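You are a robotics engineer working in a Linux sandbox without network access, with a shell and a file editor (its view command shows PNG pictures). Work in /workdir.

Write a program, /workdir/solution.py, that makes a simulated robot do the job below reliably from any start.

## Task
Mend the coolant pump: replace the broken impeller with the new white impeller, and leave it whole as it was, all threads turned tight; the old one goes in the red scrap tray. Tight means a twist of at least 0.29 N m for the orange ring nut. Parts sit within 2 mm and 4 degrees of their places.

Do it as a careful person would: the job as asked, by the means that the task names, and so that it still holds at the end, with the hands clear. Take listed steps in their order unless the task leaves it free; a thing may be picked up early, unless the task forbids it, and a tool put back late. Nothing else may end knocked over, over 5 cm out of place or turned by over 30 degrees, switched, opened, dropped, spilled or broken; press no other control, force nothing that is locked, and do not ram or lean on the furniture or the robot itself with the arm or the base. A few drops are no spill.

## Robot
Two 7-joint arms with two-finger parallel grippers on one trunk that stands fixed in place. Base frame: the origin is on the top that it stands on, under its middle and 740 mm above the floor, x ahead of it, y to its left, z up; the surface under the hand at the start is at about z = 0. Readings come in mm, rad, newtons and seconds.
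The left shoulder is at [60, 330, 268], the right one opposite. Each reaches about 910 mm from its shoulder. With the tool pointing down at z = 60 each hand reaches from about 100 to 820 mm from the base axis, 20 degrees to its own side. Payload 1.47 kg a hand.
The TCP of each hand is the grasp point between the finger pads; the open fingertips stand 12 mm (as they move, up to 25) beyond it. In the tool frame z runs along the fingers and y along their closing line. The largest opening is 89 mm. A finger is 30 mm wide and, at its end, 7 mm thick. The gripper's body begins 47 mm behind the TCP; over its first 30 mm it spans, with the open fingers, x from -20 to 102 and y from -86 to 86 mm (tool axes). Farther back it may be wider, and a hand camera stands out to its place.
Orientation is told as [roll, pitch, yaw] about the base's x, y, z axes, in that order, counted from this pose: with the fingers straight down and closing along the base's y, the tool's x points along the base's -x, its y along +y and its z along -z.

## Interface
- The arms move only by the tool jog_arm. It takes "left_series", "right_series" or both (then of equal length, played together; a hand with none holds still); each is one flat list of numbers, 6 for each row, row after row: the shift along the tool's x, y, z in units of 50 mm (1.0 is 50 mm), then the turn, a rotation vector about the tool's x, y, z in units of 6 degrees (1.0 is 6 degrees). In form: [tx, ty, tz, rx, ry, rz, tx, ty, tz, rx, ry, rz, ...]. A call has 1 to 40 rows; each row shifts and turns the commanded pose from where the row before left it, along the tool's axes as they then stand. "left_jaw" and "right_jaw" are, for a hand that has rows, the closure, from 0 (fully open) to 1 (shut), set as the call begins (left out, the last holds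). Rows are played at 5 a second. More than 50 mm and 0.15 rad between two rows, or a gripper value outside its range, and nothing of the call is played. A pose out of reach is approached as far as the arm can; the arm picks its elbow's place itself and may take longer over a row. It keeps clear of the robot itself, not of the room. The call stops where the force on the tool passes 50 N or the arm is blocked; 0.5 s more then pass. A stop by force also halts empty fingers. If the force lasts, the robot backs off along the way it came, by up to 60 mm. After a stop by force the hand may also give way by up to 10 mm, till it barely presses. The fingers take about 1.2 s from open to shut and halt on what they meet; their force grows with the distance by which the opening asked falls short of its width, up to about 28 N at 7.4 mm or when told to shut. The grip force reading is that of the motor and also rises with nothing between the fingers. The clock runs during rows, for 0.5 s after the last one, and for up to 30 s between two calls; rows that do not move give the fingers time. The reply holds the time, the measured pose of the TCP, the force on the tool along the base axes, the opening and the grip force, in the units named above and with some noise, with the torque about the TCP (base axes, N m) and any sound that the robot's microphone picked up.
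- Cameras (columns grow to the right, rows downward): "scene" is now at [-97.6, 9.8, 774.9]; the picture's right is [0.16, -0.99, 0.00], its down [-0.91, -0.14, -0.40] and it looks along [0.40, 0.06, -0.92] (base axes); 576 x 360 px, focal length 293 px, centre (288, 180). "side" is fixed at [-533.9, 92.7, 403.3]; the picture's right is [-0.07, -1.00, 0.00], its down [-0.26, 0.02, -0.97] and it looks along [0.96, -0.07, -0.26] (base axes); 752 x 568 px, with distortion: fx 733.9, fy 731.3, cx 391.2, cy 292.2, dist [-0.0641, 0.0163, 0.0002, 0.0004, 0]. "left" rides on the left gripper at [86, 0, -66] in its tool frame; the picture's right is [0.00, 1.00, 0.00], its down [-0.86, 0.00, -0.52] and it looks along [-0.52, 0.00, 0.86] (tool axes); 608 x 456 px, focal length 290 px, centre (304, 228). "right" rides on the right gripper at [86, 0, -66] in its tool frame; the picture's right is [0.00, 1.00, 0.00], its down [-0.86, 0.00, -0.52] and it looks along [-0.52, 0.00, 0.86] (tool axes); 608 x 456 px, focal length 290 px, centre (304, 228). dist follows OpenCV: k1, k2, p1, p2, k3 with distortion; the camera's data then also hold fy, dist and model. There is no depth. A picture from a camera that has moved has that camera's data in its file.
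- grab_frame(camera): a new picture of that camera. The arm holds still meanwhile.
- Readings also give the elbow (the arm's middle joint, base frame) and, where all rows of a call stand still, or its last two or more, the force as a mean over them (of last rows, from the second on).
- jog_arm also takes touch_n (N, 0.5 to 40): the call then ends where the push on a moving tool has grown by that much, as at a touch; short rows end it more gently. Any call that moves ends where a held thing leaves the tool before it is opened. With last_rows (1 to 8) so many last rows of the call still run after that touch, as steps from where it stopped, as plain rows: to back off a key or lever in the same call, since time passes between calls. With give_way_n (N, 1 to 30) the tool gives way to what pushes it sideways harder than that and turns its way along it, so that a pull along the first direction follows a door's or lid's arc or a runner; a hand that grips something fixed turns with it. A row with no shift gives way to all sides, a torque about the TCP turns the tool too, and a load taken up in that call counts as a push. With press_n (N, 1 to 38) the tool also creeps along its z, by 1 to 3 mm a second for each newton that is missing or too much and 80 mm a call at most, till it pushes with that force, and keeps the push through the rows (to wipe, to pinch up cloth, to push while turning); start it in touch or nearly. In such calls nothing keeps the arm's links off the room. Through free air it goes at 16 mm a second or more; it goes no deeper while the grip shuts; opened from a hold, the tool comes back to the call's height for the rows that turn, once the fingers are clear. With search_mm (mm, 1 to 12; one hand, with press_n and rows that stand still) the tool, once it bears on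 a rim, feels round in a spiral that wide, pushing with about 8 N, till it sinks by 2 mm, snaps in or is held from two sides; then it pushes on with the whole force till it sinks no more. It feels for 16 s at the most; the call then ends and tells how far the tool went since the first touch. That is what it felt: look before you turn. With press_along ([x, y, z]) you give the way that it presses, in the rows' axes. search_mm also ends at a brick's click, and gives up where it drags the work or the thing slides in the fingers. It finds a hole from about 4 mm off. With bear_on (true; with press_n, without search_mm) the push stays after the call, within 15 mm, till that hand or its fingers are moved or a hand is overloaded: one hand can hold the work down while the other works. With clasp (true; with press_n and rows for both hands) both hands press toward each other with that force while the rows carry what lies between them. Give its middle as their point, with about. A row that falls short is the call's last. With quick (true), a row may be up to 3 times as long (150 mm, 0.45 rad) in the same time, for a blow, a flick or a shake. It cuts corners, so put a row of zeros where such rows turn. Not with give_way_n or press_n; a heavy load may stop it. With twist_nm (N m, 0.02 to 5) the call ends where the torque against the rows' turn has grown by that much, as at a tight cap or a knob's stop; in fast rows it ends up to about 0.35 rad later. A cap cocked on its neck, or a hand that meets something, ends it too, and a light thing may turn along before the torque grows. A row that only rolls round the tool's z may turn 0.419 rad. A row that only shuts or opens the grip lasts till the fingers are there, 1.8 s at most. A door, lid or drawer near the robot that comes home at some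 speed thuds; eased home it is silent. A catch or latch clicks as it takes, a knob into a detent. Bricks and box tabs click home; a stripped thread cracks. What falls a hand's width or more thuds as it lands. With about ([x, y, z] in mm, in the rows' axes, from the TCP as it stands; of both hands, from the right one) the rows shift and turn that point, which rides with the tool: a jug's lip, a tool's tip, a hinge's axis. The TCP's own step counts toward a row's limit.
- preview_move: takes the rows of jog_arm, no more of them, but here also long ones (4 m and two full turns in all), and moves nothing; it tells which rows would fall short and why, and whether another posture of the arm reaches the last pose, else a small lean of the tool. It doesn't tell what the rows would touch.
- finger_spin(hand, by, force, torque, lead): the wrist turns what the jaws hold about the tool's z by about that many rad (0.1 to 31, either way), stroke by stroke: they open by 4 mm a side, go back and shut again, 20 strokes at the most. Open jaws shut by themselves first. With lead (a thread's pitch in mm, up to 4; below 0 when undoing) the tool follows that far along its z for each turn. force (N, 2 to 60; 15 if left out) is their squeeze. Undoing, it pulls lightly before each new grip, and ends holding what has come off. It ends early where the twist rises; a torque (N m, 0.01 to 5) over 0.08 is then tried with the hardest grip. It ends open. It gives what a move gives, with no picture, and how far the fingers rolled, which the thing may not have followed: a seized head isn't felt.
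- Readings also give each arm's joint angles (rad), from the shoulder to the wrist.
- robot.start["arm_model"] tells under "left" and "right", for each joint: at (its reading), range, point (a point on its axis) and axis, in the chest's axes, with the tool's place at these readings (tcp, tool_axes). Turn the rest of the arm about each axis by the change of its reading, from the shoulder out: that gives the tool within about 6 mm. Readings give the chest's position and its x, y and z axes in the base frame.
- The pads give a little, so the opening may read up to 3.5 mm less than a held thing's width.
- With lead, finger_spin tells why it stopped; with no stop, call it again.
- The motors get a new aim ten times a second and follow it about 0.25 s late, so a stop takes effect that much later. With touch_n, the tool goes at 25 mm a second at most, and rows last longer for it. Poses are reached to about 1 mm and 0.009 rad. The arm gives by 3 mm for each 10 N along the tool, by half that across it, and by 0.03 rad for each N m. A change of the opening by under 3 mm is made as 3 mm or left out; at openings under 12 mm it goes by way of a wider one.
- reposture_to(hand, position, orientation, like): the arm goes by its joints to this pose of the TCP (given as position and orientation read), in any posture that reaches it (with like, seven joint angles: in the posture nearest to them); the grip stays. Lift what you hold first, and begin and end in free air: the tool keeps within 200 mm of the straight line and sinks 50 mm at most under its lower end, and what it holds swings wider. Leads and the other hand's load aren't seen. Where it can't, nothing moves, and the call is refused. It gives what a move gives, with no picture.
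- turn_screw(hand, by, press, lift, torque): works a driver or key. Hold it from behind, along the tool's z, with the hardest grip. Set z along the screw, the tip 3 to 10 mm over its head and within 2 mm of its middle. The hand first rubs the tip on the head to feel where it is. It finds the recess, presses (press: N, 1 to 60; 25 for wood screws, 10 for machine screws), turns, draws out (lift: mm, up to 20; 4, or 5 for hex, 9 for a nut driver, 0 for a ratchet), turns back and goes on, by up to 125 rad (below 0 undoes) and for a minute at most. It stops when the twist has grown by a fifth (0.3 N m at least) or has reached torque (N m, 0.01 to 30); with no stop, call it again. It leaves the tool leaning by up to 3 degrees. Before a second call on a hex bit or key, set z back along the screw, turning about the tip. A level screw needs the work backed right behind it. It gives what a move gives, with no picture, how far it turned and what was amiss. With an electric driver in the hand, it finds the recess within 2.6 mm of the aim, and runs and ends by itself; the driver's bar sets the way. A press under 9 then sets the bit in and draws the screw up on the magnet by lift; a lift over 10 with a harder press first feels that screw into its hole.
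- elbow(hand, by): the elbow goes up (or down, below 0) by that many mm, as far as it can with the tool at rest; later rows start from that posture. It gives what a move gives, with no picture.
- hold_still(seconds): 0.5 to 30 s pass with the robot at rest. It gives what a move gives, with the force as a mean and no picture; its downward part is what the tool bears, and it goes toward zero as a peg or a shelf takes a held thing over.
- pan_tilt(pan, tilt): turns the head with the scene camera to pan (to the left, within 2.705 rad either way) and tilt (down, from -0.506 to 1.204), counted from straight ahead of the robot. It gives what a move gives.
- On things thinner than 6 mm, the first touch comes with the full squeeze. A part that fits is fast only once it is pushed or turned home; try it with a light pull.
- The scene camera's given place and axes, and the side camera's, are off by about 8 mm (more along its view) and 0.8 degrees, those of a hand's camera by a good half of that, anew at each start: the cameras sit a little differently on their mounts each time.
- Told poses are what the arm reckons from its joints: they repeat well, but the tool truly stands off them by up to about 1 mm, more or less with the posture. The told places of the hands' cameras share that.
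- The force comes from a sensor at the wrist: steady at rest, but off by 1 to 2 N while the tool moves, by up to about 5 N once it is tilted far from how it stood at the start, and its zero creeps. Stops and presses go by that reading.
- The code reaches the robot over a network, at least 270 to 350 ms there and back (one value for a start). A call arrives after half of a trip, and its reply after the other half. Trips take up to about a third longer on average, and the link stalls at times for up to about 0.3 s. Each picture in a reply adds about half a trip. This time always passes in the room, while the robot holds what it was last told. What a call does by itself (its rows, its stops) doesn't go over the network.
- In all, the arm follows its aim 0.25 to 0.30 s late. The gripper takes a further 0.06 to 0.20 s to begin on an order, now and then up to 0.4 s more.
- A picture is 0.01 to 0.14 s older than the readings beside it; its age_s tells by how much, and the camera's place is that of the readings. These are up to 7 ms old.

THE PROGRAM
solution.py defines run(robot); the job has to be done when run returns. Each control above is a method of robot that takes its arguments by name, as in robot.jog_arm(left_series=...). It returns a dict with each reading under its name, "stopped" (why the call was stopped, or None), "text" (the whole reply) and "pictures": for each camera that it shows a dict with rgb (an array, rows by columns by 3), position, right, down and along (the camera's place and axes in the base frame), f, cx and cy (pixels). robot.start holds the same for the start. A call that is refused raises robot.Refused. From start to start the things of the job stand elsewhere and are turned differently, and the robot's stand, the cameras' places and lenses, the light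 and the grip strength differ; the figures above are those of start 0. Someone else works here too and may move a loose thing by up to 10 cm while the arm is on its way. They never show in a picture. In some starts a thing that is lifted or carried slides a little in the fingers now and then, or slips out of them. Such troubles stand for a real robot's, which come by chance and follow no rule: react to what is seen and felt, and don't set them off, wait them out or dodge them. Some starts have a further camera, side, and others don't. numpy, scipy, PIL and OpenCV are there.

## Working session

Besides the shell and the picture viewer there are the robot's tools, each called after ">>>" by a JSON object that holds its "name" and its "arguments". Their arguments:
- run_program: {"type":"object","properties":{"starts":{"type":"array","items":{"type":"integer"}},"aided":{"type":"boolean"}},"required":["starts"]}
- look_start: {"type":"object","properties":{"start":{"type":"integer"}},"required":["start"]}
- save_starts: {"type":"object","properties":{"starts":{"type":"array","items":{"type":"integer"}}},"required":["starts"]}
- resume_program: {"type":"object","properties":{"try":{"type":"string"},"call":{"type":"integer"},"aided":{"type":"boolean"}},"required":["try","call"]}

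Start 0 reads:
time: 0.0
left_position: [366.2, 282.2, 331.2]
left_orientation: [0.002, -0.002, -0.002]
left_contact_force: [0.0, 0.0, 0.0]
left_torque: [0.0, 0.0, 0.0]
left_grip_width: 88.9
left_grip_force: 0.1
left_joint angles: [0.878, -0.688, -0.501, 2.255, -0.312, 1.513, -2.648]
left_elbow: [-17.0, 462.1, 523.8]
right_position: [529.2, -63.9, 342.3]
right_orientation: [0.0, 0.0, 0.002]
right_contact_force: [0.0, 0.0, 0.0]
right_torque: [0.0, 0.0, 0.0]
right_grip_width: 88.9
right_grip_force: 0.1
right_joint angles: [0.049, 0.253, 0.56, 1.438, -0.134, 1.489, -2.539]
right_elbow: [175.1, -295.9, 541.0]
chest position: [0.0, 0.1, 267.9]
chest axes: [[1.0, 0.0, 0.0], [0.0, 1.0, 0.0], [0.0, 0.0, 1.0]]
head pan, tilt: [0.155, 1.159]
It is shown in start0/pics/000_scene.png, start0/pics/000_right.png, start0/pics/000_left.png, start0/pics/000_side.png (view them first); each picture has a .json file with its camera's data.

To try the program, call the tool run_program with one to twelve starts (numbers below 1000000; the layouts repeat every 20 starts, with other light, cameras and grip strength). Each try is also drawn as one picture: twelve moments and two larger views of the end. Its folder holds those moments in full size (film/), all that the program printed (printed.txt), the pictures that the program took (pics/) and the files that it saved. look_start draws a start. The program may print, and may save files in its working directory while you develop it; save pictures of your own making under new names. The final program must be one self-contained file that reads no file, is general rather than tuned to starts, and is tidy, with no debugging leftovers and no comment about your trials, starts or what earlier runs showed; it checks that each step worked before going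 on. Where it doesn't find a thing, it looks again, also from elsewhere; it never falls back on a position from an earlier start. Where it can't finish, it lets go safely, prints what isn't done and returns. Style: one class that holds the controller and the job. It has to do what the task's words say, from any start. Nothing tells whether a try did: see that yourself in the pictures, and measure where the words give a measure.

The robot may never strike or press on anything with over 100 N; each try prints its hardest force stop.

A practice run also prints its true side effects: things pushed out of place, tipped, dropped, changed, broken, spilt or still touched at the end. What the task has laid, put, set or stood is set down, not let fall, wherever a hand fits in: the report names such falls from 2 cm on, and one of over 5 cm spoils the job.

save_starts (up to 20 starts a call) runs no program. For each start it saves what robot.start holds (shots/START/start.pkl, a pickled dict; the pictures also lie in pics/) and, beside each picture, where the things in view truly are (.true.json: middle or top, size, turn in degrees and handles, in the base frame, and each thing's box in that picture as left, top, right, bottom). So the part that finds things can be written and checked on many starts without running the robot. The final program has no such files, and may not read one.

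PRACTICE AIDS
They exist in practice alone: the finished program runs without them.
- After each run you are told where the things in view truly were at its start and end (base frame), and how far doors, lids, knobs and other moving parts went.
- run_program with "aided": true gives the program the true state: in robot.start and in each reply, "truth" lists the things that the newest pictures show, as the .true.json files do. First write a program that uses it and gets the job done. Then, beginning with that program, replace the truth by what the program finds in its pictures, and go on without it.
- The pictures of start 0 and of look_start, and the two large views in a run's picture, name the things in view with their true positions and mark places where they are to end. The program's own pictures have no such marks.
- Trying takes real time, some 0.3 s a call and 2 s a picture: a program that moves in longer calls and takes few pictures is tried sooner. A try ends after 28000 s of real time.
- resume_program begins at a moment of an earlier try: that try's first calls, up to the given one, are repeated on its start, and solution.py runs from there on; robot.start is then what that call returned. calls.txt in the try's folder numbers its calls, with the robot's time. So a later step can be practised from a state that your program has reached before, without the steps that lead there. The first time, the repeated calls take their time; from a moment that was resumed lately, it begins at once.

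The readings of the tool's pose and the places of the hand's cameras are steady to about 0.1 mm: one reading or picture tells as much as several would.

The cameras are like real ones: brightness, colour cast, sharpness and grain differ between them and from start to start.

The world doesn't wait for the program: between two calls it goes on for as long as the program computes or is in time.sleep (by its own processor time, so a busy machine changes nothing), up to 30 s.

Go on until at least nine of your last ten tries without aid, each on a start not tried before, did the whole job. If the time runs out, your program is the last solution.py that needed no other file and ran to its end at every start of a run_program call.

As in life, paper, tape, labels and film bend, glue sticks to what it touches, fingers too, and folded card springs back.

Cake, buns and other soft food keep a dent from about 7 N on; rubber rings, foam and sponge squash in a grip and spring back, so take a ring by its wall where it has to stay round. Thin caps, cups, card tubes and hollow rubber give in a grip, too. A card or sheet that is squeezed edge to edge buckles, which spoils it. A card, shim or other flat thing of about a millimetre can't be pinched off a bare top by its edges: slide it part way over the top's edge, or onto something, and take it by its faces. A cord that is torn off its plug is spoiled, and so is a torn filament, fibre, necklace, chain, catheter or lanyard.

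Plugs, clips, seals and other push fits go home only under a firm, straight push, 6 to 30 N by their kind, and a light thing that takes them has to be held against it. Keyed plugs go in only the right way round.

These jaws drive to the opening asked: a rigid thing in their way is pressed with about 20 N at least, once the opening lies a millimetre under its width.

```bash
cd /workdir; ls -laR . | head -50; cat start0/pics/*.json; nproc; free -g; python3 -V; pip list 2>/dev/null
```

```text
.:
total 16
drwxr-xr-x  4 agent agent 4096 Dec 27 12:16 .
drwxr-xr-x 22 root  root  4096 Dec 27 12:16 ..
drwxr-xr-x  2 agent agent 4096 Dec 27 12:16 pics
drwxr-xr-x  3 agent agent 4096 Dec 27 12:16 start0

./pics:
total 8
drwxr-xr-x 2 agent agent 4096 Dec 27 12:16 .
drwxr-xr-x 4 agent agent 4096 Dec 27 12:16 ..

./start0:
total 12
drwxr-xr-x 3 agent agent 4096 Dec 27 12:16 .
drwxr-xr-x 4 agent agent 4096 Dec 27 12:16 ..
drwxr-xr-x 2 agent agent 4096 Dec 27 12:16 pics

./start0/pics:
total 1480
drwxr-xr-x 2 agent agent   4096 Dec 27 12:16 .
drwxr-xr-x 3 agent agent   4096 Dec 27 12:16 ..
-rw-r--r-- 1 agent agent    192 Jan  1  1970 000_left.json
-rw-r--r-- 1 agent agent 334043 Jan  1  1970 000_left.png
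-rw-r--r-- 1 agent agent    191 Jan  1  1970 000_right.json
-rw-r--r-- 1 agent agent 336056 Jan  1  1970 000_right.png
-rw-r--r-- 1 agent agent    193 Jan  1  1970 000_scene.json
-rw-r--r-- 1 agent agent 279618 Jan  1  1970 000_scene.png
-rw-r--r-- 1 agent agent    273 Jan  1  1970 000_side.json
-rw-r--r-- 1 agent agent 532391 Jan  1  1970 000_side.png
{"position": [279.4, 282.3, 397.3], "right": [0.0018, 1.0, 0.0025], "down": [0.8556, -0.0028, 0.5177], "along": [0.5177, 0.0011, -0.8556], "f": 290.3, "cx": 304.0, "cy": 228.0, "age_s": 0.097}{"position": [443.2, -63.8, 408.4], "right": [-0.0022, 1.0, 0.0004], "down": [0.8557, 0.0017, 0.5174], "along": [0.5174, 0.0014, -0.8557], "f": 290.3, "cx": 304.0, "cy": 228.0, "age_s": 0.09}{"position": [-97.6, 9.8, 774.9], "right": [0.1552, -0.9879, 0.0], "down": [-0.9054, -0.1422, -0.4001], "along": [0.3952, 0.0621, -0.9165], "f": 293.4, "cx": 288.0, "cy": 180.0, "age_s": 0.089}{"position": [-533.9, 92.7, 403.3], "right": [-0.0739, -0.9973, 0.0], "down": [-0.2603, 0.0193, -0.9653], "along": [0.9627, -0.0713, -0.261], "f": 733.9, "cx": 391.2, "cy": 292.2, "fy": 731.3, "dist": [-0.0641, 0.0163, 0.0002, 0.0004, 0], "model": "radial", "age_s": 0.091}2
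               total        used        free      shared  buff/cache   available
Mem:               3           0           3           0           0           3
Swap:              0           0           0
Python 3.13.15
```

View /workdir/start0/pics/000_scene.png

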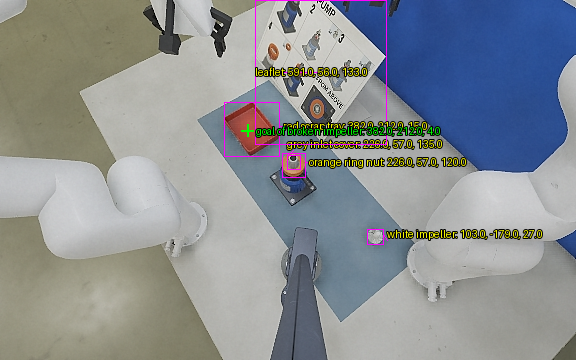

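View /workdir/start0/pics/000_right.png

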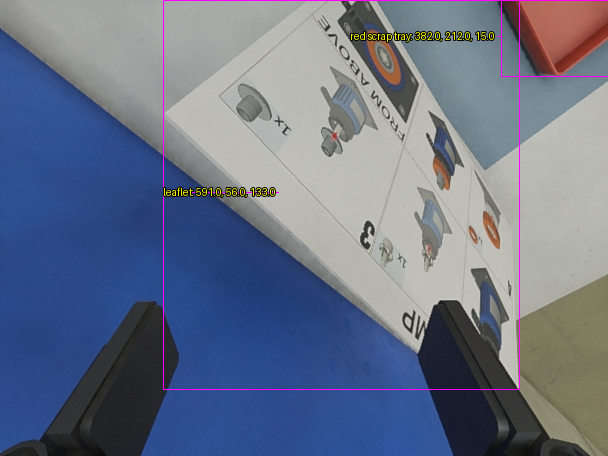

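View /workdir/start0/pics/000_left.png

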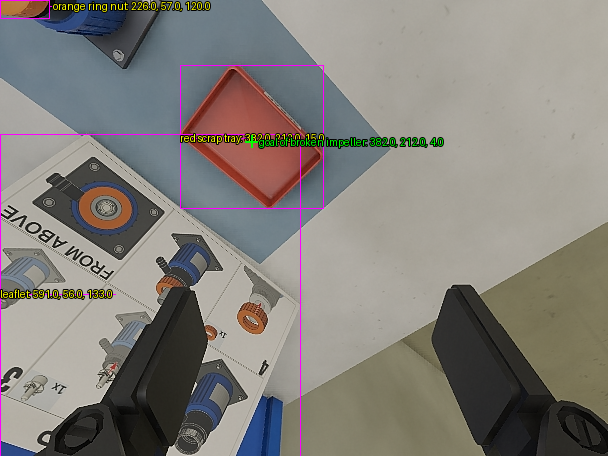

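View /workdir/start0/pics/000_side.png

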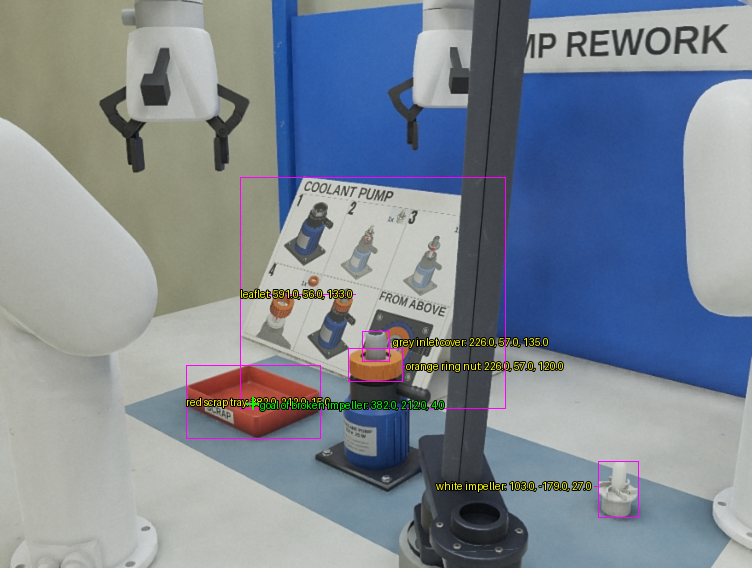

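>>> {"name": "save_starts", "arguments": {"starts": [0,1,2,3,4,5,6,7,8,9,10,11,12,13,14,15,16,17,18,19]}}

```text
shots/0: start.pkl, pics/000_scene.true.json, pics/000_right.true.json, pics/000_left.true.json, pics/000_side.true.json
shots/1: start.pkl, pics/000_scene.true.json, pics/000_right.true.json, pics/000_left.true.json, pics/000_side.true.json
shots/2: start.pkl, pics/000_scene.true.json, pics/000_right.true.json, pics/000_left.true.json, pics/000_side.true.json
shots/3: start.pkl, pics/000_scene.true.json, pics/000_right.true.json, pics/000_left.true.json, pics/000_side.true.json
shots/4: start.pkl, pics/000_scene.true.json, pics/000_right.true.json, pics/000_left.true.json, pics/000_side.true.json
shots/5: start.pkl, pics/000_scene.true.json, pics/000_right.true.json, pics/000_left.true.json, pics/000_side.true.json
shots/6: start.pkl, pics/000_scene.true.json, pics/000_right.true.json, pics/000_left.true.json, pics/000_side.true.json
shots/7: start.pkl, pics/000_scene.true.json, pics/000_right.true.json, pics/000_left.true.json, pics/000_side.true.json
shots/8: start.pkl, pics/000_scene.true.json, pics/000_right.true.json, pics/000_left.true.json, pics/000_side.true.json
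shots/9: start.pkl, pics/000_scene.true.json, pics/000_right.true.json, pics/000_left.true.json, pics/000_side.true.json
shots/10: start.pkl, pics/000_scene.true.json, pics/000_right.true.json, pics/000_left.true.json, pics/000_side.true.json
shots/11: start.pkl, pics/000_scene.true.json, pics/000_right.true.json, pics/000_left.true.json, pics/000_side.true.json
shots/12: start.pkl, pics/000_scene.true.json, pics/000_right.true.json, pics/000_left.true.json, pics/000_side.true.json
shots/13: start.pkl, pics/000_scene.true.json, pics/000_right.true.json, pics/000_left.true.json, pics/000_side.true.json
shots/14: start.pkl, pics/000_scene.true.json, pics/000_right.true.json, pics/000_left.true.json, pics/000_side.true.json
shots/15: start.pkl, pics/000_scene.true.json, pics/000_right.true.json, pics/000_left.true.json, pics/000_side.true.json
shots/16: start.pkl, pics/000_scene.true.json, pics/000_right.true.json, pics/000_left.true.json, pics/000_side.true.json
shots/17: start.pkl, pics/000_scene.true.json, pics/000_right.true.json, pics/000_left.true.json, pics/000_side.true.json
shots/18: start.pkl, pics/000_scene.true.json, pics/000_right.true.json, pics/000_left.true.json, pics/000_side.true.json
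shots/19: start.pkl, pics/000_scene.true.json, pics/000_right.true.json, pics/000_left.true.json, pics/000_side.true.json
```

```bash
cd /workdir; ls shots/0/pics; cat shots/0/pics/000_scene.true.json; echo; cat shots/0/pics/000_side.true.json; python3 -c "
import pickle,numpy as np
s=pickle.load(open('shots/0/start.pkl','rb'))
for k,v in s.items():
    if k=='pictures':
        for c,p in v.items(): print(c,{a:(b.shape if a=='rgb' else b) for a,b in p.items()})
    else: print(k,repr(v))
import cv2,scipy;print(cv2.__version__,scipy.__version__,np.__version__)
"
```

```text
000_left.json
000_left.png
000_left.true.json
000_right.json
000_right.png
000_right.true.json
000_scene.json
000_scene.png
000_scene.true.json
000_side.json
000_side.png
000_side.true.json
{"time_s": 0.0, "things": [{"name": "white impeller", "centre": [103.0, -179.0, 27.0], "size": [38.0, 38.0, 53.0], "yaw": -156.0, "tilt": 0, "foot_top_z": [0.0, 53.0], "box": [367, 229, 383, 244]}, {"name": "grey inlet cover", "centre": [226.0, 57.0, 135.0], "size": [49.0, 49.0, 41.0], "yaw": -135.0, "tilt": 0, "foot_top_z": [114.0, 155.0], "box": [287, 155, 300, 169]}, {"name": "orange ring nut", "centre": [226.0, 57.0, 120.0], "size": [58.0, 58.0, 18.0], "yaw": -135.0, "tilt": 0, "foot_top_z": [111.0, 129.0], "box": [282, 153, 305, 177]}, {"name": "red scrap tray", "top": [382.0, 212.0, 4.0], "size": [140.0, 100.0], "yaw": -135.0}, {"name": "leaflet", "centre": [591.0, 56.0, 133.0], "size": [420.0, 193.0, 265.0], "yaw": -139.0, "tilt": 0, "foot_top_z": [0.0, 265.0], "box": [255, 0, 386, 144]}, {"name": "red scrap tray", "centre": [382.0, 212.0, 15.0], "size": [150.0, 110.0, 30.0], "yaw": -135.0, "tilt": 0, "foot_top_z": [0.0, 30.0], "box": [224, 102, 279, 156]}]}
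{"time_s": 0.0, "things": [{"name": "white impeller", "centre": [103.0, -179.0, 27.0], "size": [38.0, 38.0, 53.0], "yaw": -156.0, "tilt": 0, "foot_top_z": [0.0, 53.0], "box": [598, 461, 638, 517]}, {"name": "grey inlet cover", "centre": [226.0, 57.0, 135.0], "size": [49.0, 49.0, 41.0], "yaw": -135.0, "tilt": 0, "foot_top_z": [114.0, 155.0], "box": [362, 331, 389, 361]}, {"name": "orange ring nut", "centre": [226.0, 57.0, 120.0], "size": [58.0, 58.0, 18.0], "yaw": -135.0, "tilt": 0, "foot_top_z": [111.0, 129.0], "box": [348, 348, 402, 381]}, {"name": "red scrap tray", "top": [382.0, 212.0, 4.0], "size": [140.0, 100.0], "yaw": -135.0}, {"name": "leaflet", "centre": [591.0, 56.0, 133.0], "size": [420.0, 193.0, 265.0], "yaw": -139.0, "tilt": 0, "foot_top_z": [0.0, 265.0], "box": [240, 177, 505, 408]}, {"name": "red scrap tray", "centre": [382.0, 212.0, 15.0], "size": [150.0, 110.0, 30.0], "yaw": -135.0, "tilt": 0, "foot_top_z": [0.0, 30.0], "box": [186, 365, 320, 438]}]}stopped None
text 'time: 0.0\nleft_position: [366.2, 282.2, 331.2]\nleft_orientation: [0.002, -0.002, -0.002]\nleft_contact_force: [0.0, 0.0, 0.0]\nleft_torque: [0.0, 0.0, 0.0]\nleft_grip_width: 88.9\nleft_grip_force: 0.1\nleft_joint angles: [0.878, -0.688, -0.501, 2.255, -0.312, 1.513, -2.648]\nleft_elbow: [-17.0, 462.1, 523.8]\nright_position: [529.2, -63.9, 342.3]\nright_orientation: [0.0, 0.0, 0.002]\nright_contact_force: [0.0, 0.0, 0.0]\nright_torque: [0.0, 0.0, 0.0]\nright_grip_width: 88.9\nright_grip_force: 0.1\nright_joint angles: [0.049, 0.253, 0.56, 1.438, -0.134, 1.489, -2.539]\nright_elbow: [175.1, -295.9, 541.0]\nchest position: [0.0, 0.1, 267.9]\nchest axes: [[1.0, 0.0, 0.0], [0.0, 1.0, 0.0], [0.0, 0.0, 1.0]]\nhead pan, tilt: [0.155, 1.159]'
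time 0.0
left_position [366.2, 282.2, 331.2]
left_orientation [0.002, -0.002, -0.002]
left_contact_force [0.0, 0.0, 0.0]
left_torque [0.0, 0.0, 0.0]
left_grip_width 88.9
left_grip_force 0.1
left_joint angles [0.878, -0.688, -0.501, 2.255, -0.312, 1.513, -2.648]
left_elbow [-17.0, 462.1, 523.8]
right_position [529.2, -63.9, 342.3]
right_orientation [0.0, 0.0, 0.002]
right_contact_force [0.0, 0.0, 0.0]
right_torque [0.0, 0.0, 0.0]
right_grip_width 88.9
right_grip_force 0.1
right_joint angles [0.049, 0.253, 0.56, 1.438, -0.134, 1.489, -2.539]
right_elbow [175.1, -295.9, 541.0]
chest position [0.0, 0.1, 267.9]
chest axes [[1.0, 0.0, 0.0], [0.0, 1.0, 0.0], [0.0, 0.0, 1.0]]
head pan, tilt [0.155, 1.159]
scene {'position': array([-97.6,   9.8, 774.9]), 'right': array([ 0.1552, -0.9879,  0.    ]), 'down': array([-0.9054, -0.1422, -0.4001]), 'along': array([ 0.3952,  0.0621, -0.9165]), 'f': 293.4, 'cx': 288.0, 'cy': 180.0, 'age_s': 0.089, 'rgb': (360, 576, 3)}
right {'position': array([443.2, -63.8, 408.4]), 'right': array([-2.2e-03,  1.0e+00,  4.0e-04]), 'down': array([0.8557, 0.0017, 0.5174]), 'along': array([ 0.5174,  0.0014, -0.8557]), 'f': 290.3, 'cx': 304.0, 'cy': 228.0, 'age_s': 0.09, 'rgb': (456, 608, 3)}
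left {'position': array([279.4, 282.3, 397.3]), 'right': array([0.0018, 1.    , 0.0025]), 'down': array([ 0.8556, -0.0028,  0.5177]), 'along': array([ 0.5177,  0.0011, -0.8556]), 'f': 290.3, 'cx': 304.0, 'cy': 228.0, 'age_s': 0.097, 'rgb': (456, 608, 3)}
side {'position': array([-533.9,   92.7,  403.3]), 'right': array([-0.0739, -0.9973,  0.    ]), 'down': array([-0.2603,  0.0193, -0.9653]), 'along': array([ 0.9627, -0.0713, -0.261 ]), 'f': 733.9, 'cx': 391.2, 'cy': 292.2, 'fy': 731.3, 'dist': array([-0.0641,  0.0163,  0.0002,  0.0004,  0.    ]), 'model': 'radial', 'age_s': 0.091, 'rgb': (568, 752, 3)}
arm_model {'left': {'at': [0.8772, -0.68731, -0.50073, 2.25479, -0.31224, 1.51372, -2.64801], 'range': [[-3.05433, 3.05433], [-2.02458, 2.05949], [-3.05433, 3.05433], [-0.05236, 3.15905], [-3.05433, 3.05433], [-1.65806, 3.10669], [-3.05433, 3.05433]], 'point': [[60.0, 330.0, 0.0], [60.0, 330.0, 0.0], [-58.9, 472.9, 226.5], [-16.7, 461.7, 255.7], [299.1, 318.0, 309.9], [299.1, 318.0, 309.9], [366.0, 282.0, 212.9]], 'axis': [[0.0, 0.0, -1.0], [0.7689, 0.6393, 0.0], [0.4056, -0.4879, -0.7729], [0.4374, 0.8461, -0.3046], [-0.8784, 0.4745, 0.057], [0.4754, 0.8798, 0.0022], [-0.0011, -0.0019, 1.0]], 'slides': [False, False, False, False, False, False, False], 'tcp': [366.2, 282.3, 63.1], 'tool_axes': [[-1.0, 0.0019, -0.0011], [0.0019, 1.0, 0.0019], [0.0011, 0.0019, -1.0]]}, 'right': {'at': [0.04904, 0.2529, 0.55955, 1.43833, -0.13422, 1.48824, -2.53876], 'range': [[-3.05433, 3.05433], [-2.02458, 2.05949], [-3.05433, 3.05433], [-0.05236, 3.15905], [-3.05433, 3.05433], [-1.65806, 3.10669], [-3.05433, 3.05433]], 'point': [[60.0, -330.0, 0.0], [60.0, -330.0, 0.0], [133.2, -326.4, 283.7], [174.9, -296.5, 272.6], [466.7, -107.2, 321.0], [466.7, -107.2, 321.0], [529.2, -64.0, 224.0]],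 'axis': [[0.0, 0.0, 1.0], [-0.049, 0.9988, 0.0], [0.2498, 0.0123, 0.9682], [-0.5548, 0.8213, 0.1328], [0.8196, 0.567, -0.0823], [-0.5689, 0.8224, -0.0005], [0.0005, -0.0003, -1.0]], 'slides': [False, False, False, False, False, False, False], 'tcp': [529.3, -64.0, 74.2], 'tool_axes': [[-1.0, -0.0024, -0.0005], [-0.0024, 1.0, -0.0003], [0.0005, -0.0003, -1.0]]}}
4.12.0 1.16.1 2.3.5
```

```bash
cd /workdir; python3 -c "
import pickle,numpy as np,json,glob,cv2
ims=[]
for i in range(20):
    s=pickle.load(open(f'shots/{i}/start.pkl','rb'))
    print(i,list(s['pictures']),s['left_position'],s['right_position'],s.get('head pan, tilt'),s['chest position'], s['pictures']['scene']['position'],s['pictures']['scene']['f'],s['pictures']['left']['f'],s['pictures']['left']['rgb'].shape)
    seen={}
    for f in glob.glob(f'shots/{i}/pics/*.true.json'):
        t=json.load(open(f))
        for o in (t if isinstance(t,list) else t['things']):
            seen[o['name']]={k:v for k,v in o.items() if k not in('box','name')}
    for k,v in sorted(seen.items()): print('   ',k,v)
    ims.append(cv2.putText(s['pictures']['scene']['rgb'][:,:,::-1].copy(),str(i),(5,25),0,1,(0,0,255),2))
for j in range(2):
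    a=ims[j*10:j*10+10]+[np.zeros_like(ims[0])]*2
    cv2.imwrite(f'/tmp/m{j}.png',np.vstack([np.hstack(a[r*3:r*3+3]) for r in range(4)]))
"
```

```text
0 ['scene', 'right', 'left', 'side'] [366.2, 282.2, 331.2] [529.2, -63.9, 342.3] [0.155, 1.159] [0.0, 0.1, 267.9] [-97.6   9.8 774.9] 293.4 290.3 (456, 608, 3)
    grey inlet cover {'centre': [226.0, 57.0, 135.0], 'size': [49.0, 49.0, 41.0], 'yaw': -135.0, 'tilt': 0, 'foot_top_z': [114.0, 155.0]}
    leaflet {'centre': [591.0, 56.0, 133.0], 'size': [420.0, 193.0, 265.0], 'yaw': -139.0, 'tilt': 0, 'foot_top_z': [0.0, 265.0]}
    orange ring nut {'centre': [226.0, 57.0, 120.0], 'size': [58.0, 58.0, 18.0], 'yaw': -135.0, 'tilt': 0, 'foot_top_z': [111.0, 129.0]}
    red scrap tray {'centre': [382.0, 212.0, 15.0], 'size': [150.0, 110.0, 30.0], 'yaw': -135.0, 'tilt': 0, 'foot_top_z': [0.0, 30.0]}
    white impeller {'centre': [103.0, -179.0, 27.0], 'size': [38.0, 38.0, 53.0], 'yaw': -156.0, 'tilt': 0, 'foot_top_z': [0.0, 53.0]}
1 ['scene', 'right', 'left', 'side'] [342.2, 190.1, 408.8] [381.2, -90.1, 352.0] [0.068, 1.15] [-0.1, 0.1, 268.0] [-96.3   4.4 775.5] 271.8 290.3 (456, 608, 3)
    grey inlet cover {'centre': [156.0, -14.0, 135.0], 'size': [49.0, 49.0, 41.0], 'yaw': -135.0, 'tilt': 0, 'foot_top_z': [114.0, 155.0]}
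    leaflet {'centre': [562.0, 28.0, 133.0], 'size': [420.0, 193.0, 265.0], 'yaw': -130.0, 'tilt': 0, 'foot_top_z': [0.0, 265.0]}
    orange ring nut {'centre': [156.0, -14.0, 120.0], 'size': [58.0, 58.0, 18.0], 'yaw': -135.0, 'tilt': 0, 'foot_top_z': [111.0, 129.0]}
    red scrap tray {'centre': [311.0, 141.0, 15.0], 'size': [150.0, 110.0, 30.0], 'yaw': -135.0, 'tilt': 0, 'foot_top_z': [0.0, 30.0]}
    white impeller {'centre': [162.0, 111.0, 27.0], 'size': [38.0, 38.0, 53.0], 'yaw': 162.0, 'tilt': 0, 'foot_top_z': [0.0, 53.0]}
2 ['scene', 'right', 'left', 'side'] [428.3, 479.4, 339.2] [391.4, -10.5, 393.2] [0.855, 1.122] [0.2, -0.1, 268.2] [-116.6   49.9  777.3] 220.6 290.3 (456, 608, 3)
    grey inlet cover {'centre': [226.0, 57.0, 135.0], 'size': [49.0, 49.0, 41.0], 'yaw': -135.0, 'tilt': 0, 'foot_top_z': [114.0, 155.0]}
    leaflet {'centre': [530.0, 63.0, 133.0], 'size': [420.0, 193.0, 265.0], 'yaw': -125.0, 'tilt': 0, 'foot_top_z': [0.0, 265.0]}
    orange ring nut {'centre': [226.0, 57.0, 120.0], 'size': [58.0, 58.0, 18.0], 'yaw': -135.0, 'tilt': 0, 'foot_top_z': [111.0, 129.0]}
    red scrap tray {'centre': [382.0, 212.0, 15.0], 'size': [150.0, 110.0, 30.0], 'yaw': -135.0, 'tilt': 0, 'foot_top_z': [0.0, 30.0]}
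    white impeller {'centre': [86.0, 87.0, 27.0], 'size': [38.0, 38.0, 53.0], 'yaw': -14.0, 'tilt': 0, 'foot_top_z': [0.0, 53.0]}
3 ['scene', 'right', 'left', 'side'] [342.5, 188.2, 405.4] [549.9, -330.1, 358.1] [0.33, 1.197] [-0.1, -0.1, 268.1] [-103.3   19.5  772.6] 273.9 290.3 (456, 608, 3)
    grey inlet cover {'centre': [170.0, 0.0, 135.0], 'size': [49.0, 49.0, 41.0], 'yaw': -90.0, 'tilt': 0, 'foot_top_z': [114.0, 155.0]}
    leaflet {'centre': [450.0, 357.0, 133.0], 'size': [420.0, 193.0, 265.0], 'yaw': -64.0, 'tilt': 0, 'foot_top_z': [0.0, 265.0]}
    orange ring nut {'centre': [170.0, 0.0, 120.0], 'size': [58.0, 58.0, 18.0], 'yaw': -90.0, 'tilt': 0, 'foot_top_z': [111.0, 129.0]}
    red scrap tray {'centre': [170.0, 220.0, 15.0], 'size': [150.0, 110.0, 30.0], 'yaw': -90.0, 'tilt': 0, 'foot_top_z': [0.0, 30.0]}
    white impeller {'centre': [195.0, -133.0, 27.0], 'size': [38.0, 38.0, 53.0], 'yaw': 155.0, 'tilt': 0, 'foot_top_z': [0.0, 53.0]}
4 ['scene', 'right', 'left', 'side'] [339.2, 196.5, 432.9] [385.5, -70.6, 332.1] [0.333, 1.098] [-0.0, -0.1, 267.8] [-95.8  22.3 778.9] 261.8 290.3 (456, 608, 3)
    grey inlet cover {'centre': [156.0, -14.0, 135.0], 'size': [49.0, 49.0, 41.0], 'yaw': -135.0, 'tilt': 0, 'foot_top_z': [114.0, 155.0]}
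    leaflet {'centre': [599.0, 106.0, 133.0], 'size': [420.0, 193.0, 265.0], 'yaw': -122.0, 'tilt': 0, 'foot_top_z': [0.0, 265.0]}
    orange ring nut {'centre': [156.0, -14.0, 120.0], 'size': [58.0, 58.0, 18.0], 'yaw': -135.0, 'tilt': 0, 'foot_top_z': [111.0, 129.0]}
    red scrap tray {'centre': [311.0, 141.0, 15.0], 'size': [150.0, 110.0, 30.0], 'yaw': -135.0, 'tilt': 0, 'foot_top_z': [0.0, 30.0]}
    white impeller {'centre': [117.0, 117.0, 27.0], 'size': [38.0, 38.0, 53.0], 'yaw': -39.0, 'tilt': 0, 'foot_top_z': [0.0, 53.0]}
5 ['scene', 'right', 'left', 'side'] [391.4, -9.5, 390.1] [185.6, -710.5, 380.3] [-0.269, 1.068] [-0.1, -0.1, 268.0] [-92.3 -18.7 781. ] 281.1 290.3 (456, 608, 3)
    grey inlet cover {'centre': [170.0, -150.0, 135.0], 'size': [49.0, 49.0, 41.0], 'yaw': -90.0, 'tilt': 0, 'foot_top_z': [114.0, 155.0]}
    leaflet {'centre': [442.0, 211.0, 133.0], 'size': [420.0, 193.0, 265.0], 'yaw': -62.0, 'tilt': 0, 'foot_top_z': [0.0, 265.0]}
    orange ring nut {'centre': [170.0, -150.0, 120.0], 'size': [58.0, 58.0, 18.0], 'yaw': -90.0, 'tilt': 0, 'foot_top_z': [111.0, 129.0]}
    red scrap tray {'centre': [170.0, 70.0, 15.0], 'size': [150.0, 110.0, 30.0], 'yaw': -90.0, 'tilt': 0, 'foot_top_z': [0.0, 30.0]}
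    white impeller {'centre': [55.0, -93.0, 27.0], 'size': [38.0, 38.0, 53.0], 'yaw': 92.0, 'tilt': 0, 'foot_top_z': [0.0, 53.0]}
6 ['scene', 'right', 'left', 'side'] [376.3, 108.6, 339.6] [367.4, -135.1, 439.6] [-0.098, 1.154] [-0.0, -0.0, 267.8] [-96.7  -6.2 775.3] 253.6 290.3 (456, 608, 3)
    grey inlet cover {'centre': [156.0, -14.0, 135.0], 'size': [49.0, 49.0, 41.0], 'yaw': -135.0, 'tilt': 0, 'foot_top_z': [114.0, 155.0]}
    leaflet {'centre': [598.0, 107.0, 133.0], 'size': [420.0, 193.0, 265.0], 'yaw': -123.0, 'tilt': 0, 'foot_top_z': [0.0, 265.0]}
    orange ring nut {'centre': [156.0, -14.0, 120.0], 'size': [58.0, 58.0, 18.0], 'yaw': -135.0, 'tilt': 0, 'foot_top_z': [111.0, 129.0]}
    red scrap tray {'centre': [311.0, 142.0, 15.0], 'size': [150.0, 110.0, 30.0], 'yaw': -135.0, 'tilt': 0, 'foot_top_z': [0.0, 30.0]}
    white impeller {'centre': [173.0, -124.0, 27.0], 'size': [38.0, 38.0, 53.0], 'yaw': 177.0, 'tilt': 0, 'foot_top_z': [0.0, 53.0]}
7 ['scene', 'right', 'left', 'side'] [342.0, 190.7, 357.7] [317.4, -44.9, 403.2] [-0.002, 1.161] [-0.0, 0.0, 267.9] [-9.700e+01 -2.000e-01  7.748e+02] 231.1 290.3 (456, 608, 3)
    grey inlet cover {'centre': [156.0, -14.0, 135.0], 'size': [49.0, 49.0, 41.0], 'yaw': -135.0, 'tilt': 0, 'foot_top_z': [114.0, 155.0]}
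    leaflet {'centre': [571.0, 21.0, 133.0], 'size': [420.0, 193.0, 265.0], 'yaw': -123.0, 'tilt': 0, 'foot_top_z': [0.0, 265.0]}
    orange ring nut {'centre': [156.0, -14.0, 120.0], 'size': [58.0, 58.0, 18.0], 'yaw': -135.0, 'tilt': 0, 'foot_top_z': [111.0, 129.0]}
    red scrap tray {'centre': [311.0, 142.0, 15.0], 'size': [150.0, 110.0, 30.0], 'yaw': -135.0, 'tilt': 0, 'foot_top_z': [0.0, 30.0]}
    white impeller {'centre': [151.0, 103.0, 27.0], 'size': [38.0, 38.0, 53.0], 'yaw': 39.0, 'tilt': 0, 'foot_top_z': [0.0, 53.0]}
8 ['scene', 'right', 'left', 'side'] [362.2, 149.4, 369.0] [326.9, -330.3, 356.7] [-0.016, 1.171] [-0.0, 0.1, 267.8] [-97.9  -1.1 774.1] 289.7 290.3 (456, 608, 3)
    grey inlet cover {'centre': [170.0, 0.0, 135.0], 'size': [49.0, 49.0, 41.0], 'yaw': -90.0, 'tilt': 0, 'foot_top_z': [114.0, 155.0]}
    leaflet {'centre': [427.0, 282.0, 133.0], 'size': [420.0, 193.0, 265.0], 'yaw': -63.0, 'tilt': 0, 'foot_top_z': [0.0, 265.0]}
    orange ring nut {'centre': [170.0, 0.0, 120.0], 'size': [58.0, 58.0, 18.0], 'yaw': -90.0, 'tilt': 0, 'foot_top_z': [111.0, 129.0]}
    red scrap tray {'centre': [170.0, 220.0, 15.0], 'size': [150.0, 110.0, 30.0], 'yaw': -90.0, 'tilt': 0, 'foot_top_z': [0.0, 30.0]}
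    white impeller {'centre': [236.0, -185.0, 27.0], 'size': [38.0, 38.0, 53.0], 'yaw': 74.0, 'tilt': 0, 'foot_top_z': [0.0, 53.0]}
9 ['scene', 'right', 'left', 'side'] [402.7, 227.5, 346.5] [434.1, -330.5, 357.6] [0.312, 1.084] [-0.1, -0.0, 267.9] [-94.2  21.3 779.9] 267.3 290.3 (456, 608, 3)
    grey inlet cover {'centre': [170.0, 0.0, 135.0], 'size': [49.0, 49.0, 41.0], 'yaw': -90.0, 'tilt': 0, 'foot_top_z': [114.0, 155.0]}
    leaflet {'centre': [404.0, 376.0, 133.0], 'size': [420.0, 193.0, 265.0], 'yaw': -81.0, 'tilt': 0, 'foot_top_z': [0.0, 265.0]}
    orange ring nut {'centre': [170.0, 0.0, 120.0], 'size': [58.0, 58.0, 18.0], 'yaw': -90.0, 'tilt': 0, 'foot_top_z': [111.0, 129.0]}
    red scrap tray {'centre': [170.0, 220.0, 15.0], 'size': [150.0, 110.0, 30.0], 'yaw': -90.0, 'tilt': 0, 'foot_top_z': [0.0, 30.0]}
    white impeller {'centre': [231.0, -103.0, 27.0], 'size': [38.0, 38.0, 53.0], 'yaw': -12.0, 'tilt': 0, 'foot_top_z': [0.0, 53.0]}
10 ['scene', 'right', 'left', 'side'] [310.0, 239.3, 433.1] [382.9, -82.6, 338.2] [0.187, 1.049] [0.0, -0.1, 268.0] [-89.5  13.3 782.4] 259.9 290.3 (456, 608, 3)
    broken impeller {'centre': [226.0, 57.0, 111.0], 'size': [38.0, 38.0, 53.0], 'yaw': -135.0, 'tilt': 0, 'foot_top_z': [84.0, 137.0]}
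    grey inlet cover {'centre': [226.0, 57.0, 135.0], 'size': [49.0, 49.0, 41.0], 'yaw': -135.0, 'tilt': 0, 'foot_top_z': [114.0, 155.0]}
    leaflet {'centre': [589.0, 82.0, 133.0], 'size': [420.0, 193.0, 265.0], 'yaw': -137.0, 'tilt': 0, 'foot_top_z': [0.0, 265.0]}
    orange ring nut {'centre': [226.0, 57.0, 120.0], 'size': [58.0, 58.0, 18.0], 'yaw': -135.0, 'tilt': 0, 'foot_top_z': [111.0, 129.0]}
    red scrap tray {'centre': [382.0, 212.0, 15.0], 'size': [150.0, 110.0, 30.0], 'yaw': -135.0, 'tilt': 0, 'foot_top_z': [0.0, 30.0]}
    white impeller {'centre': [286.0, -68.0, 27.0], 'size': [38.0, 38.0, 53.0], 'yaw': -161.0, 'tilt': 0, 'foot_top_z': [0.0, 53.0]}
11 ['scene', 'right', 'left', 'side'] [335.0, 365.1, 408.4] [462.7, -2.6, 357.2] [0.093, 1.185] [0.0, -0.2, 268.1] [-99.3   5.7 773.4] 216.7 290.3 (456, 608, 3)
    grey inlet cover {'centre': [226.0, 57.0, 135.0], 'size': [49.0, 49.0, 41.0], 'yaw': -135.0, 'tilt': 0, 'foot_top_z': [114.0, 155.0]}
    leaflet {'centre': [622.0, 60.0, 133.0], 'size': [420.0, 193.0, 265.0], 'yaw': -131.0, 'tilt': 0, 'foot_top_z': [0.0, 265.0]}
    orange ring nut {'centre': [226.0, 57.0, 120.0], 'size': [58.0, 58.0, 18.0], 'yaw': -135.0, 'tilt': 0, 'foot_top_z': [111.0, 129.0]}
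    red scrap tray {'centre': [382.0, 212.0, 15.0], 'size': [150.0, 110.0, 30.0], 'yaw': -135.0, 'tilt': 0, 'foot_top_z': [0.0, 30.0]}
    white impeller {'centre': [61.0, 82.0, 27.0], 'size': [38.0, 38.0, 53.0], 'yaw': 72.0, 'tilt': 0, 'foot_top_z': [0.0, 53.0]}
12 ['scene', 'right', 'left', 'side'] [372.6, 120.7, 344.4] [359.2, -155.8, 360.2] [0.332, 1.155] [-0.0, -0.0, 267.7] [-100.    20.7  775.2] 256.4 290.3 (456, 608, 3)
    grey inlet cover {'centre': [156.0, -14.0, 135.0], 'size': [49.0, 49.0, 41.0], 'yaw': -135.0, 'tilt': 0, 'foot_top_z': [114.0, 155.0]}
    leaflet {'centre': [545.0, 3.0, 133.0], 'size': [420.0, 193.0, 265.0], 'yaw': -119.0, 'tilt': 0, 'foot_top_z': [0.0, 265.0]}
    orange ring nut {'centre': [156.0, -14.0, 120.0], 'size': [58.0, 58.0, 18.0], 'yaw': -135.0, 'tilt': 0, 'foot_top_z': [111.0, 129.0]}
    red scrap tray {'centre': [311.0, 142.0, 15.0], 'size': [150.0, 110.0, 30.0], 'yaw': -135.0, 'tilt': 0, 'foot_top_z': [0.0, 30.0]}
    white impeller {'centre': [230.0, -70.0, 27.0], 'size': [38.0, 38.0, 53.0], 'yaw': -135.0, 'tilt': 0, 'foot_top_z': [0.0, 53.0]}
13 ['scene', 'right', 'left', 'side'] [325.9, 217.0, 408.8] [456.4, -75.1, 389.6] [0.185, 1.047] [0.1, 0.2, 268.1] [-89.4  13.2 782.4] 279.2 290.3 (456, 608, 3)
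    broken impeller {'centre': [226.0, 57.0, 111.0], 'size': [38.0, 38.0, 53.0], 'yaw': -135.0, 'tilt': 0, 'foot_top_z': [84.0, 137.0]}
    grey inlet cover {'centre': [226.0, 57.0, 135.0], 'size': [49.0, 49.0, 41.0], 'yaw': -135.0, 'tilt': 0, 'foot_top_z': [114.0, 155.0]}
    leaflet {'centre': [596.0, 116.0, 133.0], 'size': [420.0, 193.0, 265.0], 'yaw': -132.0, 'tilt': 0, 'foot_top_z': [0.0, 265.0]}
    orange ring nut {'centre': [226.0, 57.0, 120.0], 'size': [58.0, 58.0, 18.0], 'yaw': -135.0, 'tilt': 0, 'foot_top_z': [111.0, 129.0]}
    red scrap tray {'centre': [382.0, 212.0, 15.0], 'size': [150.0, 110.0, 30.0], 'yaw': -135.0, 'tilt': 0, 'foot_top_z': [0.0, 30.0]}
    white impeller {'centre': [284.0, -56.0, 27.0], 'size': [38.0, 38.0, 53.0], 'yaw': -141.0, 'tilt': 0, 'foot_top_z': [0.0, 53.0]}
14 ['scene', 'right', 'left', 'side'] [371.6, 378.6, 336.6] [460.0, -51.4, 363.7] [0.511, 1.145] [-0.1, 0.0, 267.9] [-103.9   31.5  775.8] 216.3 290.3 (456, 608, 3)
    grey inlet cover {'centre': [226.0, 57.0, 135.0], 'size': [49.0, 49.0, 41.0], 'yaw': -135.0, 'tilt': 0, 'foot_top_z': [114.0, 155.0]}
    leaflet {'centre': [639.0, 115.0, 133.0], 'size': [420.0, 193.0, 265.0], 'yaw': -140.0, 'tilt': 0, 'foot_top_z': [0.0, 265.0]}
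    orange ring nut {'centre': [226.0, 57.0, 120.0], 'size': [58.0, 58.0, 18.0], 'yaw': -135.0, 'tilt': 0, 'foot_top_z': [111.0, 129.0]}
    red scrap tray {'centre': [382.0, 212.0, 15.0], 'size': [150.0, 110.0, 30.0], 'yaw': -135.0, 'tilt': 0, 'foot_top_z': [0.0, 30.0]}
    white impeller {'centre': [128.0, 83.0, 27.0], 'size': [38.0, 38.0, 53.0], 'yaw': 161.0, 'tilt': 0, 'foot_top_z': [0.0, 53.0]}
15 ['scene', 'right', 'left', 'side'] [389.2, 44.1, 310.4] [413.1, -282.9, 339.7] [0.073, 1.203] [0.0, 0.0, 267.9] [-100.6    4.4  772.2] 279.5 290.3 (456, 608, 3)
    grey inlet cover {'centre': [170.0, -50.0, 135.0], 'size': [49.0, 49.0, 41.0], 'yaw': -90.0, 'tilt': 0, 'foot_top_z': [114.0, 155.0]}
    leaflet {'centre': [446.0, 292.0, 133.0], 'size': [420.0, 193.0, 265.0], 'yaw': -72.0, 'tilt': 0, 'foot_top_z': [0.0, 265.0]}
    orange ring nut {'centre': [170.0, -50.0, 120.0], 'size': [58.0, 58.0, 18.0], 'yaw': -90.0, 'tilt': 0, 'foot_top_z': [111.0, 129.0]}
    red scrap tray {'centre': [170.0, 170.0, 15.0], 'size': [150.0, 110.0, 30.0], 'yaw': -90.0, 'tilt': 0, 'foot_top_z': [0.0, 30.0]}
    white impeller {'centre': [181.0, -161.0, 27.0], 'size': [38.0, 38.0, 53.0], 'yaw': -61.0, 'tilt': 0, 'foot_top_z': [0.0, 53.0]}
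16 ['scene', 'right', 'left', 'side'] [424.4, 442.2, 410.2] [462.2, -19.0, 355.4] [0.274, 1.093] [0.0, -0.0, 268.0] [-94.1  18.6 779.3] 275.5 290.3 (456, 608, 3)
    grey inlet cover {'centre': [297.0, 127.0, 135.0], 'size': [49.0, 49.0, 41.0], 'yaw': -135.0, 'tilt': 0, 'foot_top_z': [114.0, 155.0]}
    leaflet {'centre': [677.0, 178.0, 133.0], 'size': [420.0, 193.0, 265.0], 'yaw': -126.0, 'tilt': 0, 'foot_top_z': [0.0, 265.0]}
    orange ring nut {'centre': [297.0, 127.0, 120.0], 'size': [58.0, 58.0, 18.0], 'yaw': -135.0, 'tilt': 0, 'foot_top_z': [111.0, 129.0]}
    red scrap tray {'centre': [452.0, 283.0, 15.0], 'size': [150.0, 110.0, 30.0], 'yaw': -135.0, 'tilt': 0, 'foot_top_z': [0.0, 30.0]}
    white impeller {'centre': [131.0, 68.0, 27.0], 'size': [38.0, 38.0, 53.0], 'yaw': 39.0, 'tilt': 0, 'foot_top_z': [0.0, 53.0]}
17 ['scene', 'right', 'left', 'side'] [361.7, 149.8, 344.5] [396.0, -239.9, 333.7] [0.227, 1.155] [0.1, -0.1, 268.1] [-98.3  14.3 775.1] 272.4 290.3 (456, 608, 3)
    grey inlet cover {'centre': [170.0, -50.0, 135.0], 'size': [49.0, 49.0, 41.0], 'yaw': -90.0, 'tilt': 0, 'foot_top_z': [114.0, 155.0]}
    leaflet {'centre': [473.0, 185.0, 133.0], 'size': [420.0, 193.0, 265.0], 'yaw': -73.0, 'tilt': 0, 'foot_top_z': [0.0, 265.0]}
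    orange ring nut {'centre': [170.0, -50.0, 120.0], 'size': [58.0, 58.0, 18.0], 'yaw': -90.0, 'tilt': 0, 'foot_top_z': [111.0, 129.0]}
    red scrap tray {'centre': [170.0, 170.0, 15.0], 'size': [150.0, 110.0, 30.0], 'yaw': -90.0, 'tilt': 0, 'foot_top_z': [0.0, 30.0]}
    white impeller {'centre': [335.0, -81.0, 27.0], 'size': [38.0, 38.0, 53.0], 'yaw': -87.0, 'tilt': 0, 'foot_top_z': [0.0, 53.0]}
18 ['scene', 'right', 'left', 'side'] [384.9, 73.6, 417.6] [322.7, -221.8, 426.3] [-0.068, 1.176] [-0.0, 0.1, 268.1] [-98.4  -4.2 773.9] 218.0 290.3 (456, 608, 3)
    grey inlet cover {'centre': [170.0, -50.0, 135.0], 'size': [49.0, 49.0, 41.0], 'yaw': -90.0, 'tilt': 0, 'foot_top_z': [114.0, 155.0]}
    leaflet {'centre': [494.0, 220.0, 133.0], 'size': [420.0, 193.0, 265.0], 'yaw': -81.0, 'tilt': 0, 'foot_top_z': [0.0, 265.0]}
    orange ring nut {'centre': [170.0, -50.0, 120.0], 'size': [58.0, 58.0, 18.0], 'yaw': -90.0, 'tilt': 0, 'foot_top_z': [111.0, 129.0]}
    red scrap tray {'top': [170.0, 170.0, 4.0], 'size': [140.0, 100.0], 'yaw': -90.0}
    white impeller {'centre': [310.0, -117.0, 27.0], 'size': [38.0, 38.0, 53.0], 'yaw': -110.0, 'tilt': 0, 'foot_top_z': [0.0, 53.0]}
19 ['scene', 'right', 'left', 'side'] [374.2, 116.5, 393.4] [326.4, -217.0, 375.1] [-0.105, 1.25] [0.1, -0.1, 267.9] [-104.9   -5.9  769.6] 247.7 290.3 (456, 608, 3)
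    grey inlet cover {'centre': [170.0, -50.0, 135.0], 'size': [49.0, 49.0, 41.0], 'yaw': -90.0, 'tilt': 0, 'foot_top_z': [114.0, 155.0]}
    leaflet {'centre': [433.0, 291.0, 133.0], 'size': [420.0, 193.0, 265.0], 'yaw': -62.0, 'tilt': 0, 'foot_top_z': [0.0, 265.0]}
    orange ring nut {'centre': [170.0, -50.0, 120.0], 'size': [58.0, 58.0, 18.0], 'yaw': -90.0, 'tilt': 0, 'foot_top_z': [111.0, 129.0]}
    red scrap tray {'centre': [170.0, 170.0, 15.0], 'size': [150.0, 110.0, 30.0], 'yaw': -90.0, 'tilt': 0, 'foot_top_z': [0.0, 30.0]}
    white impeller {'centre': [39.0, -97.0, 27.0], 'size': [38.0, 38.0, 53.0], 'yaw': 95.0, 'tilt': 0, 'foot_top_z': [0.0, 53.0]}
```

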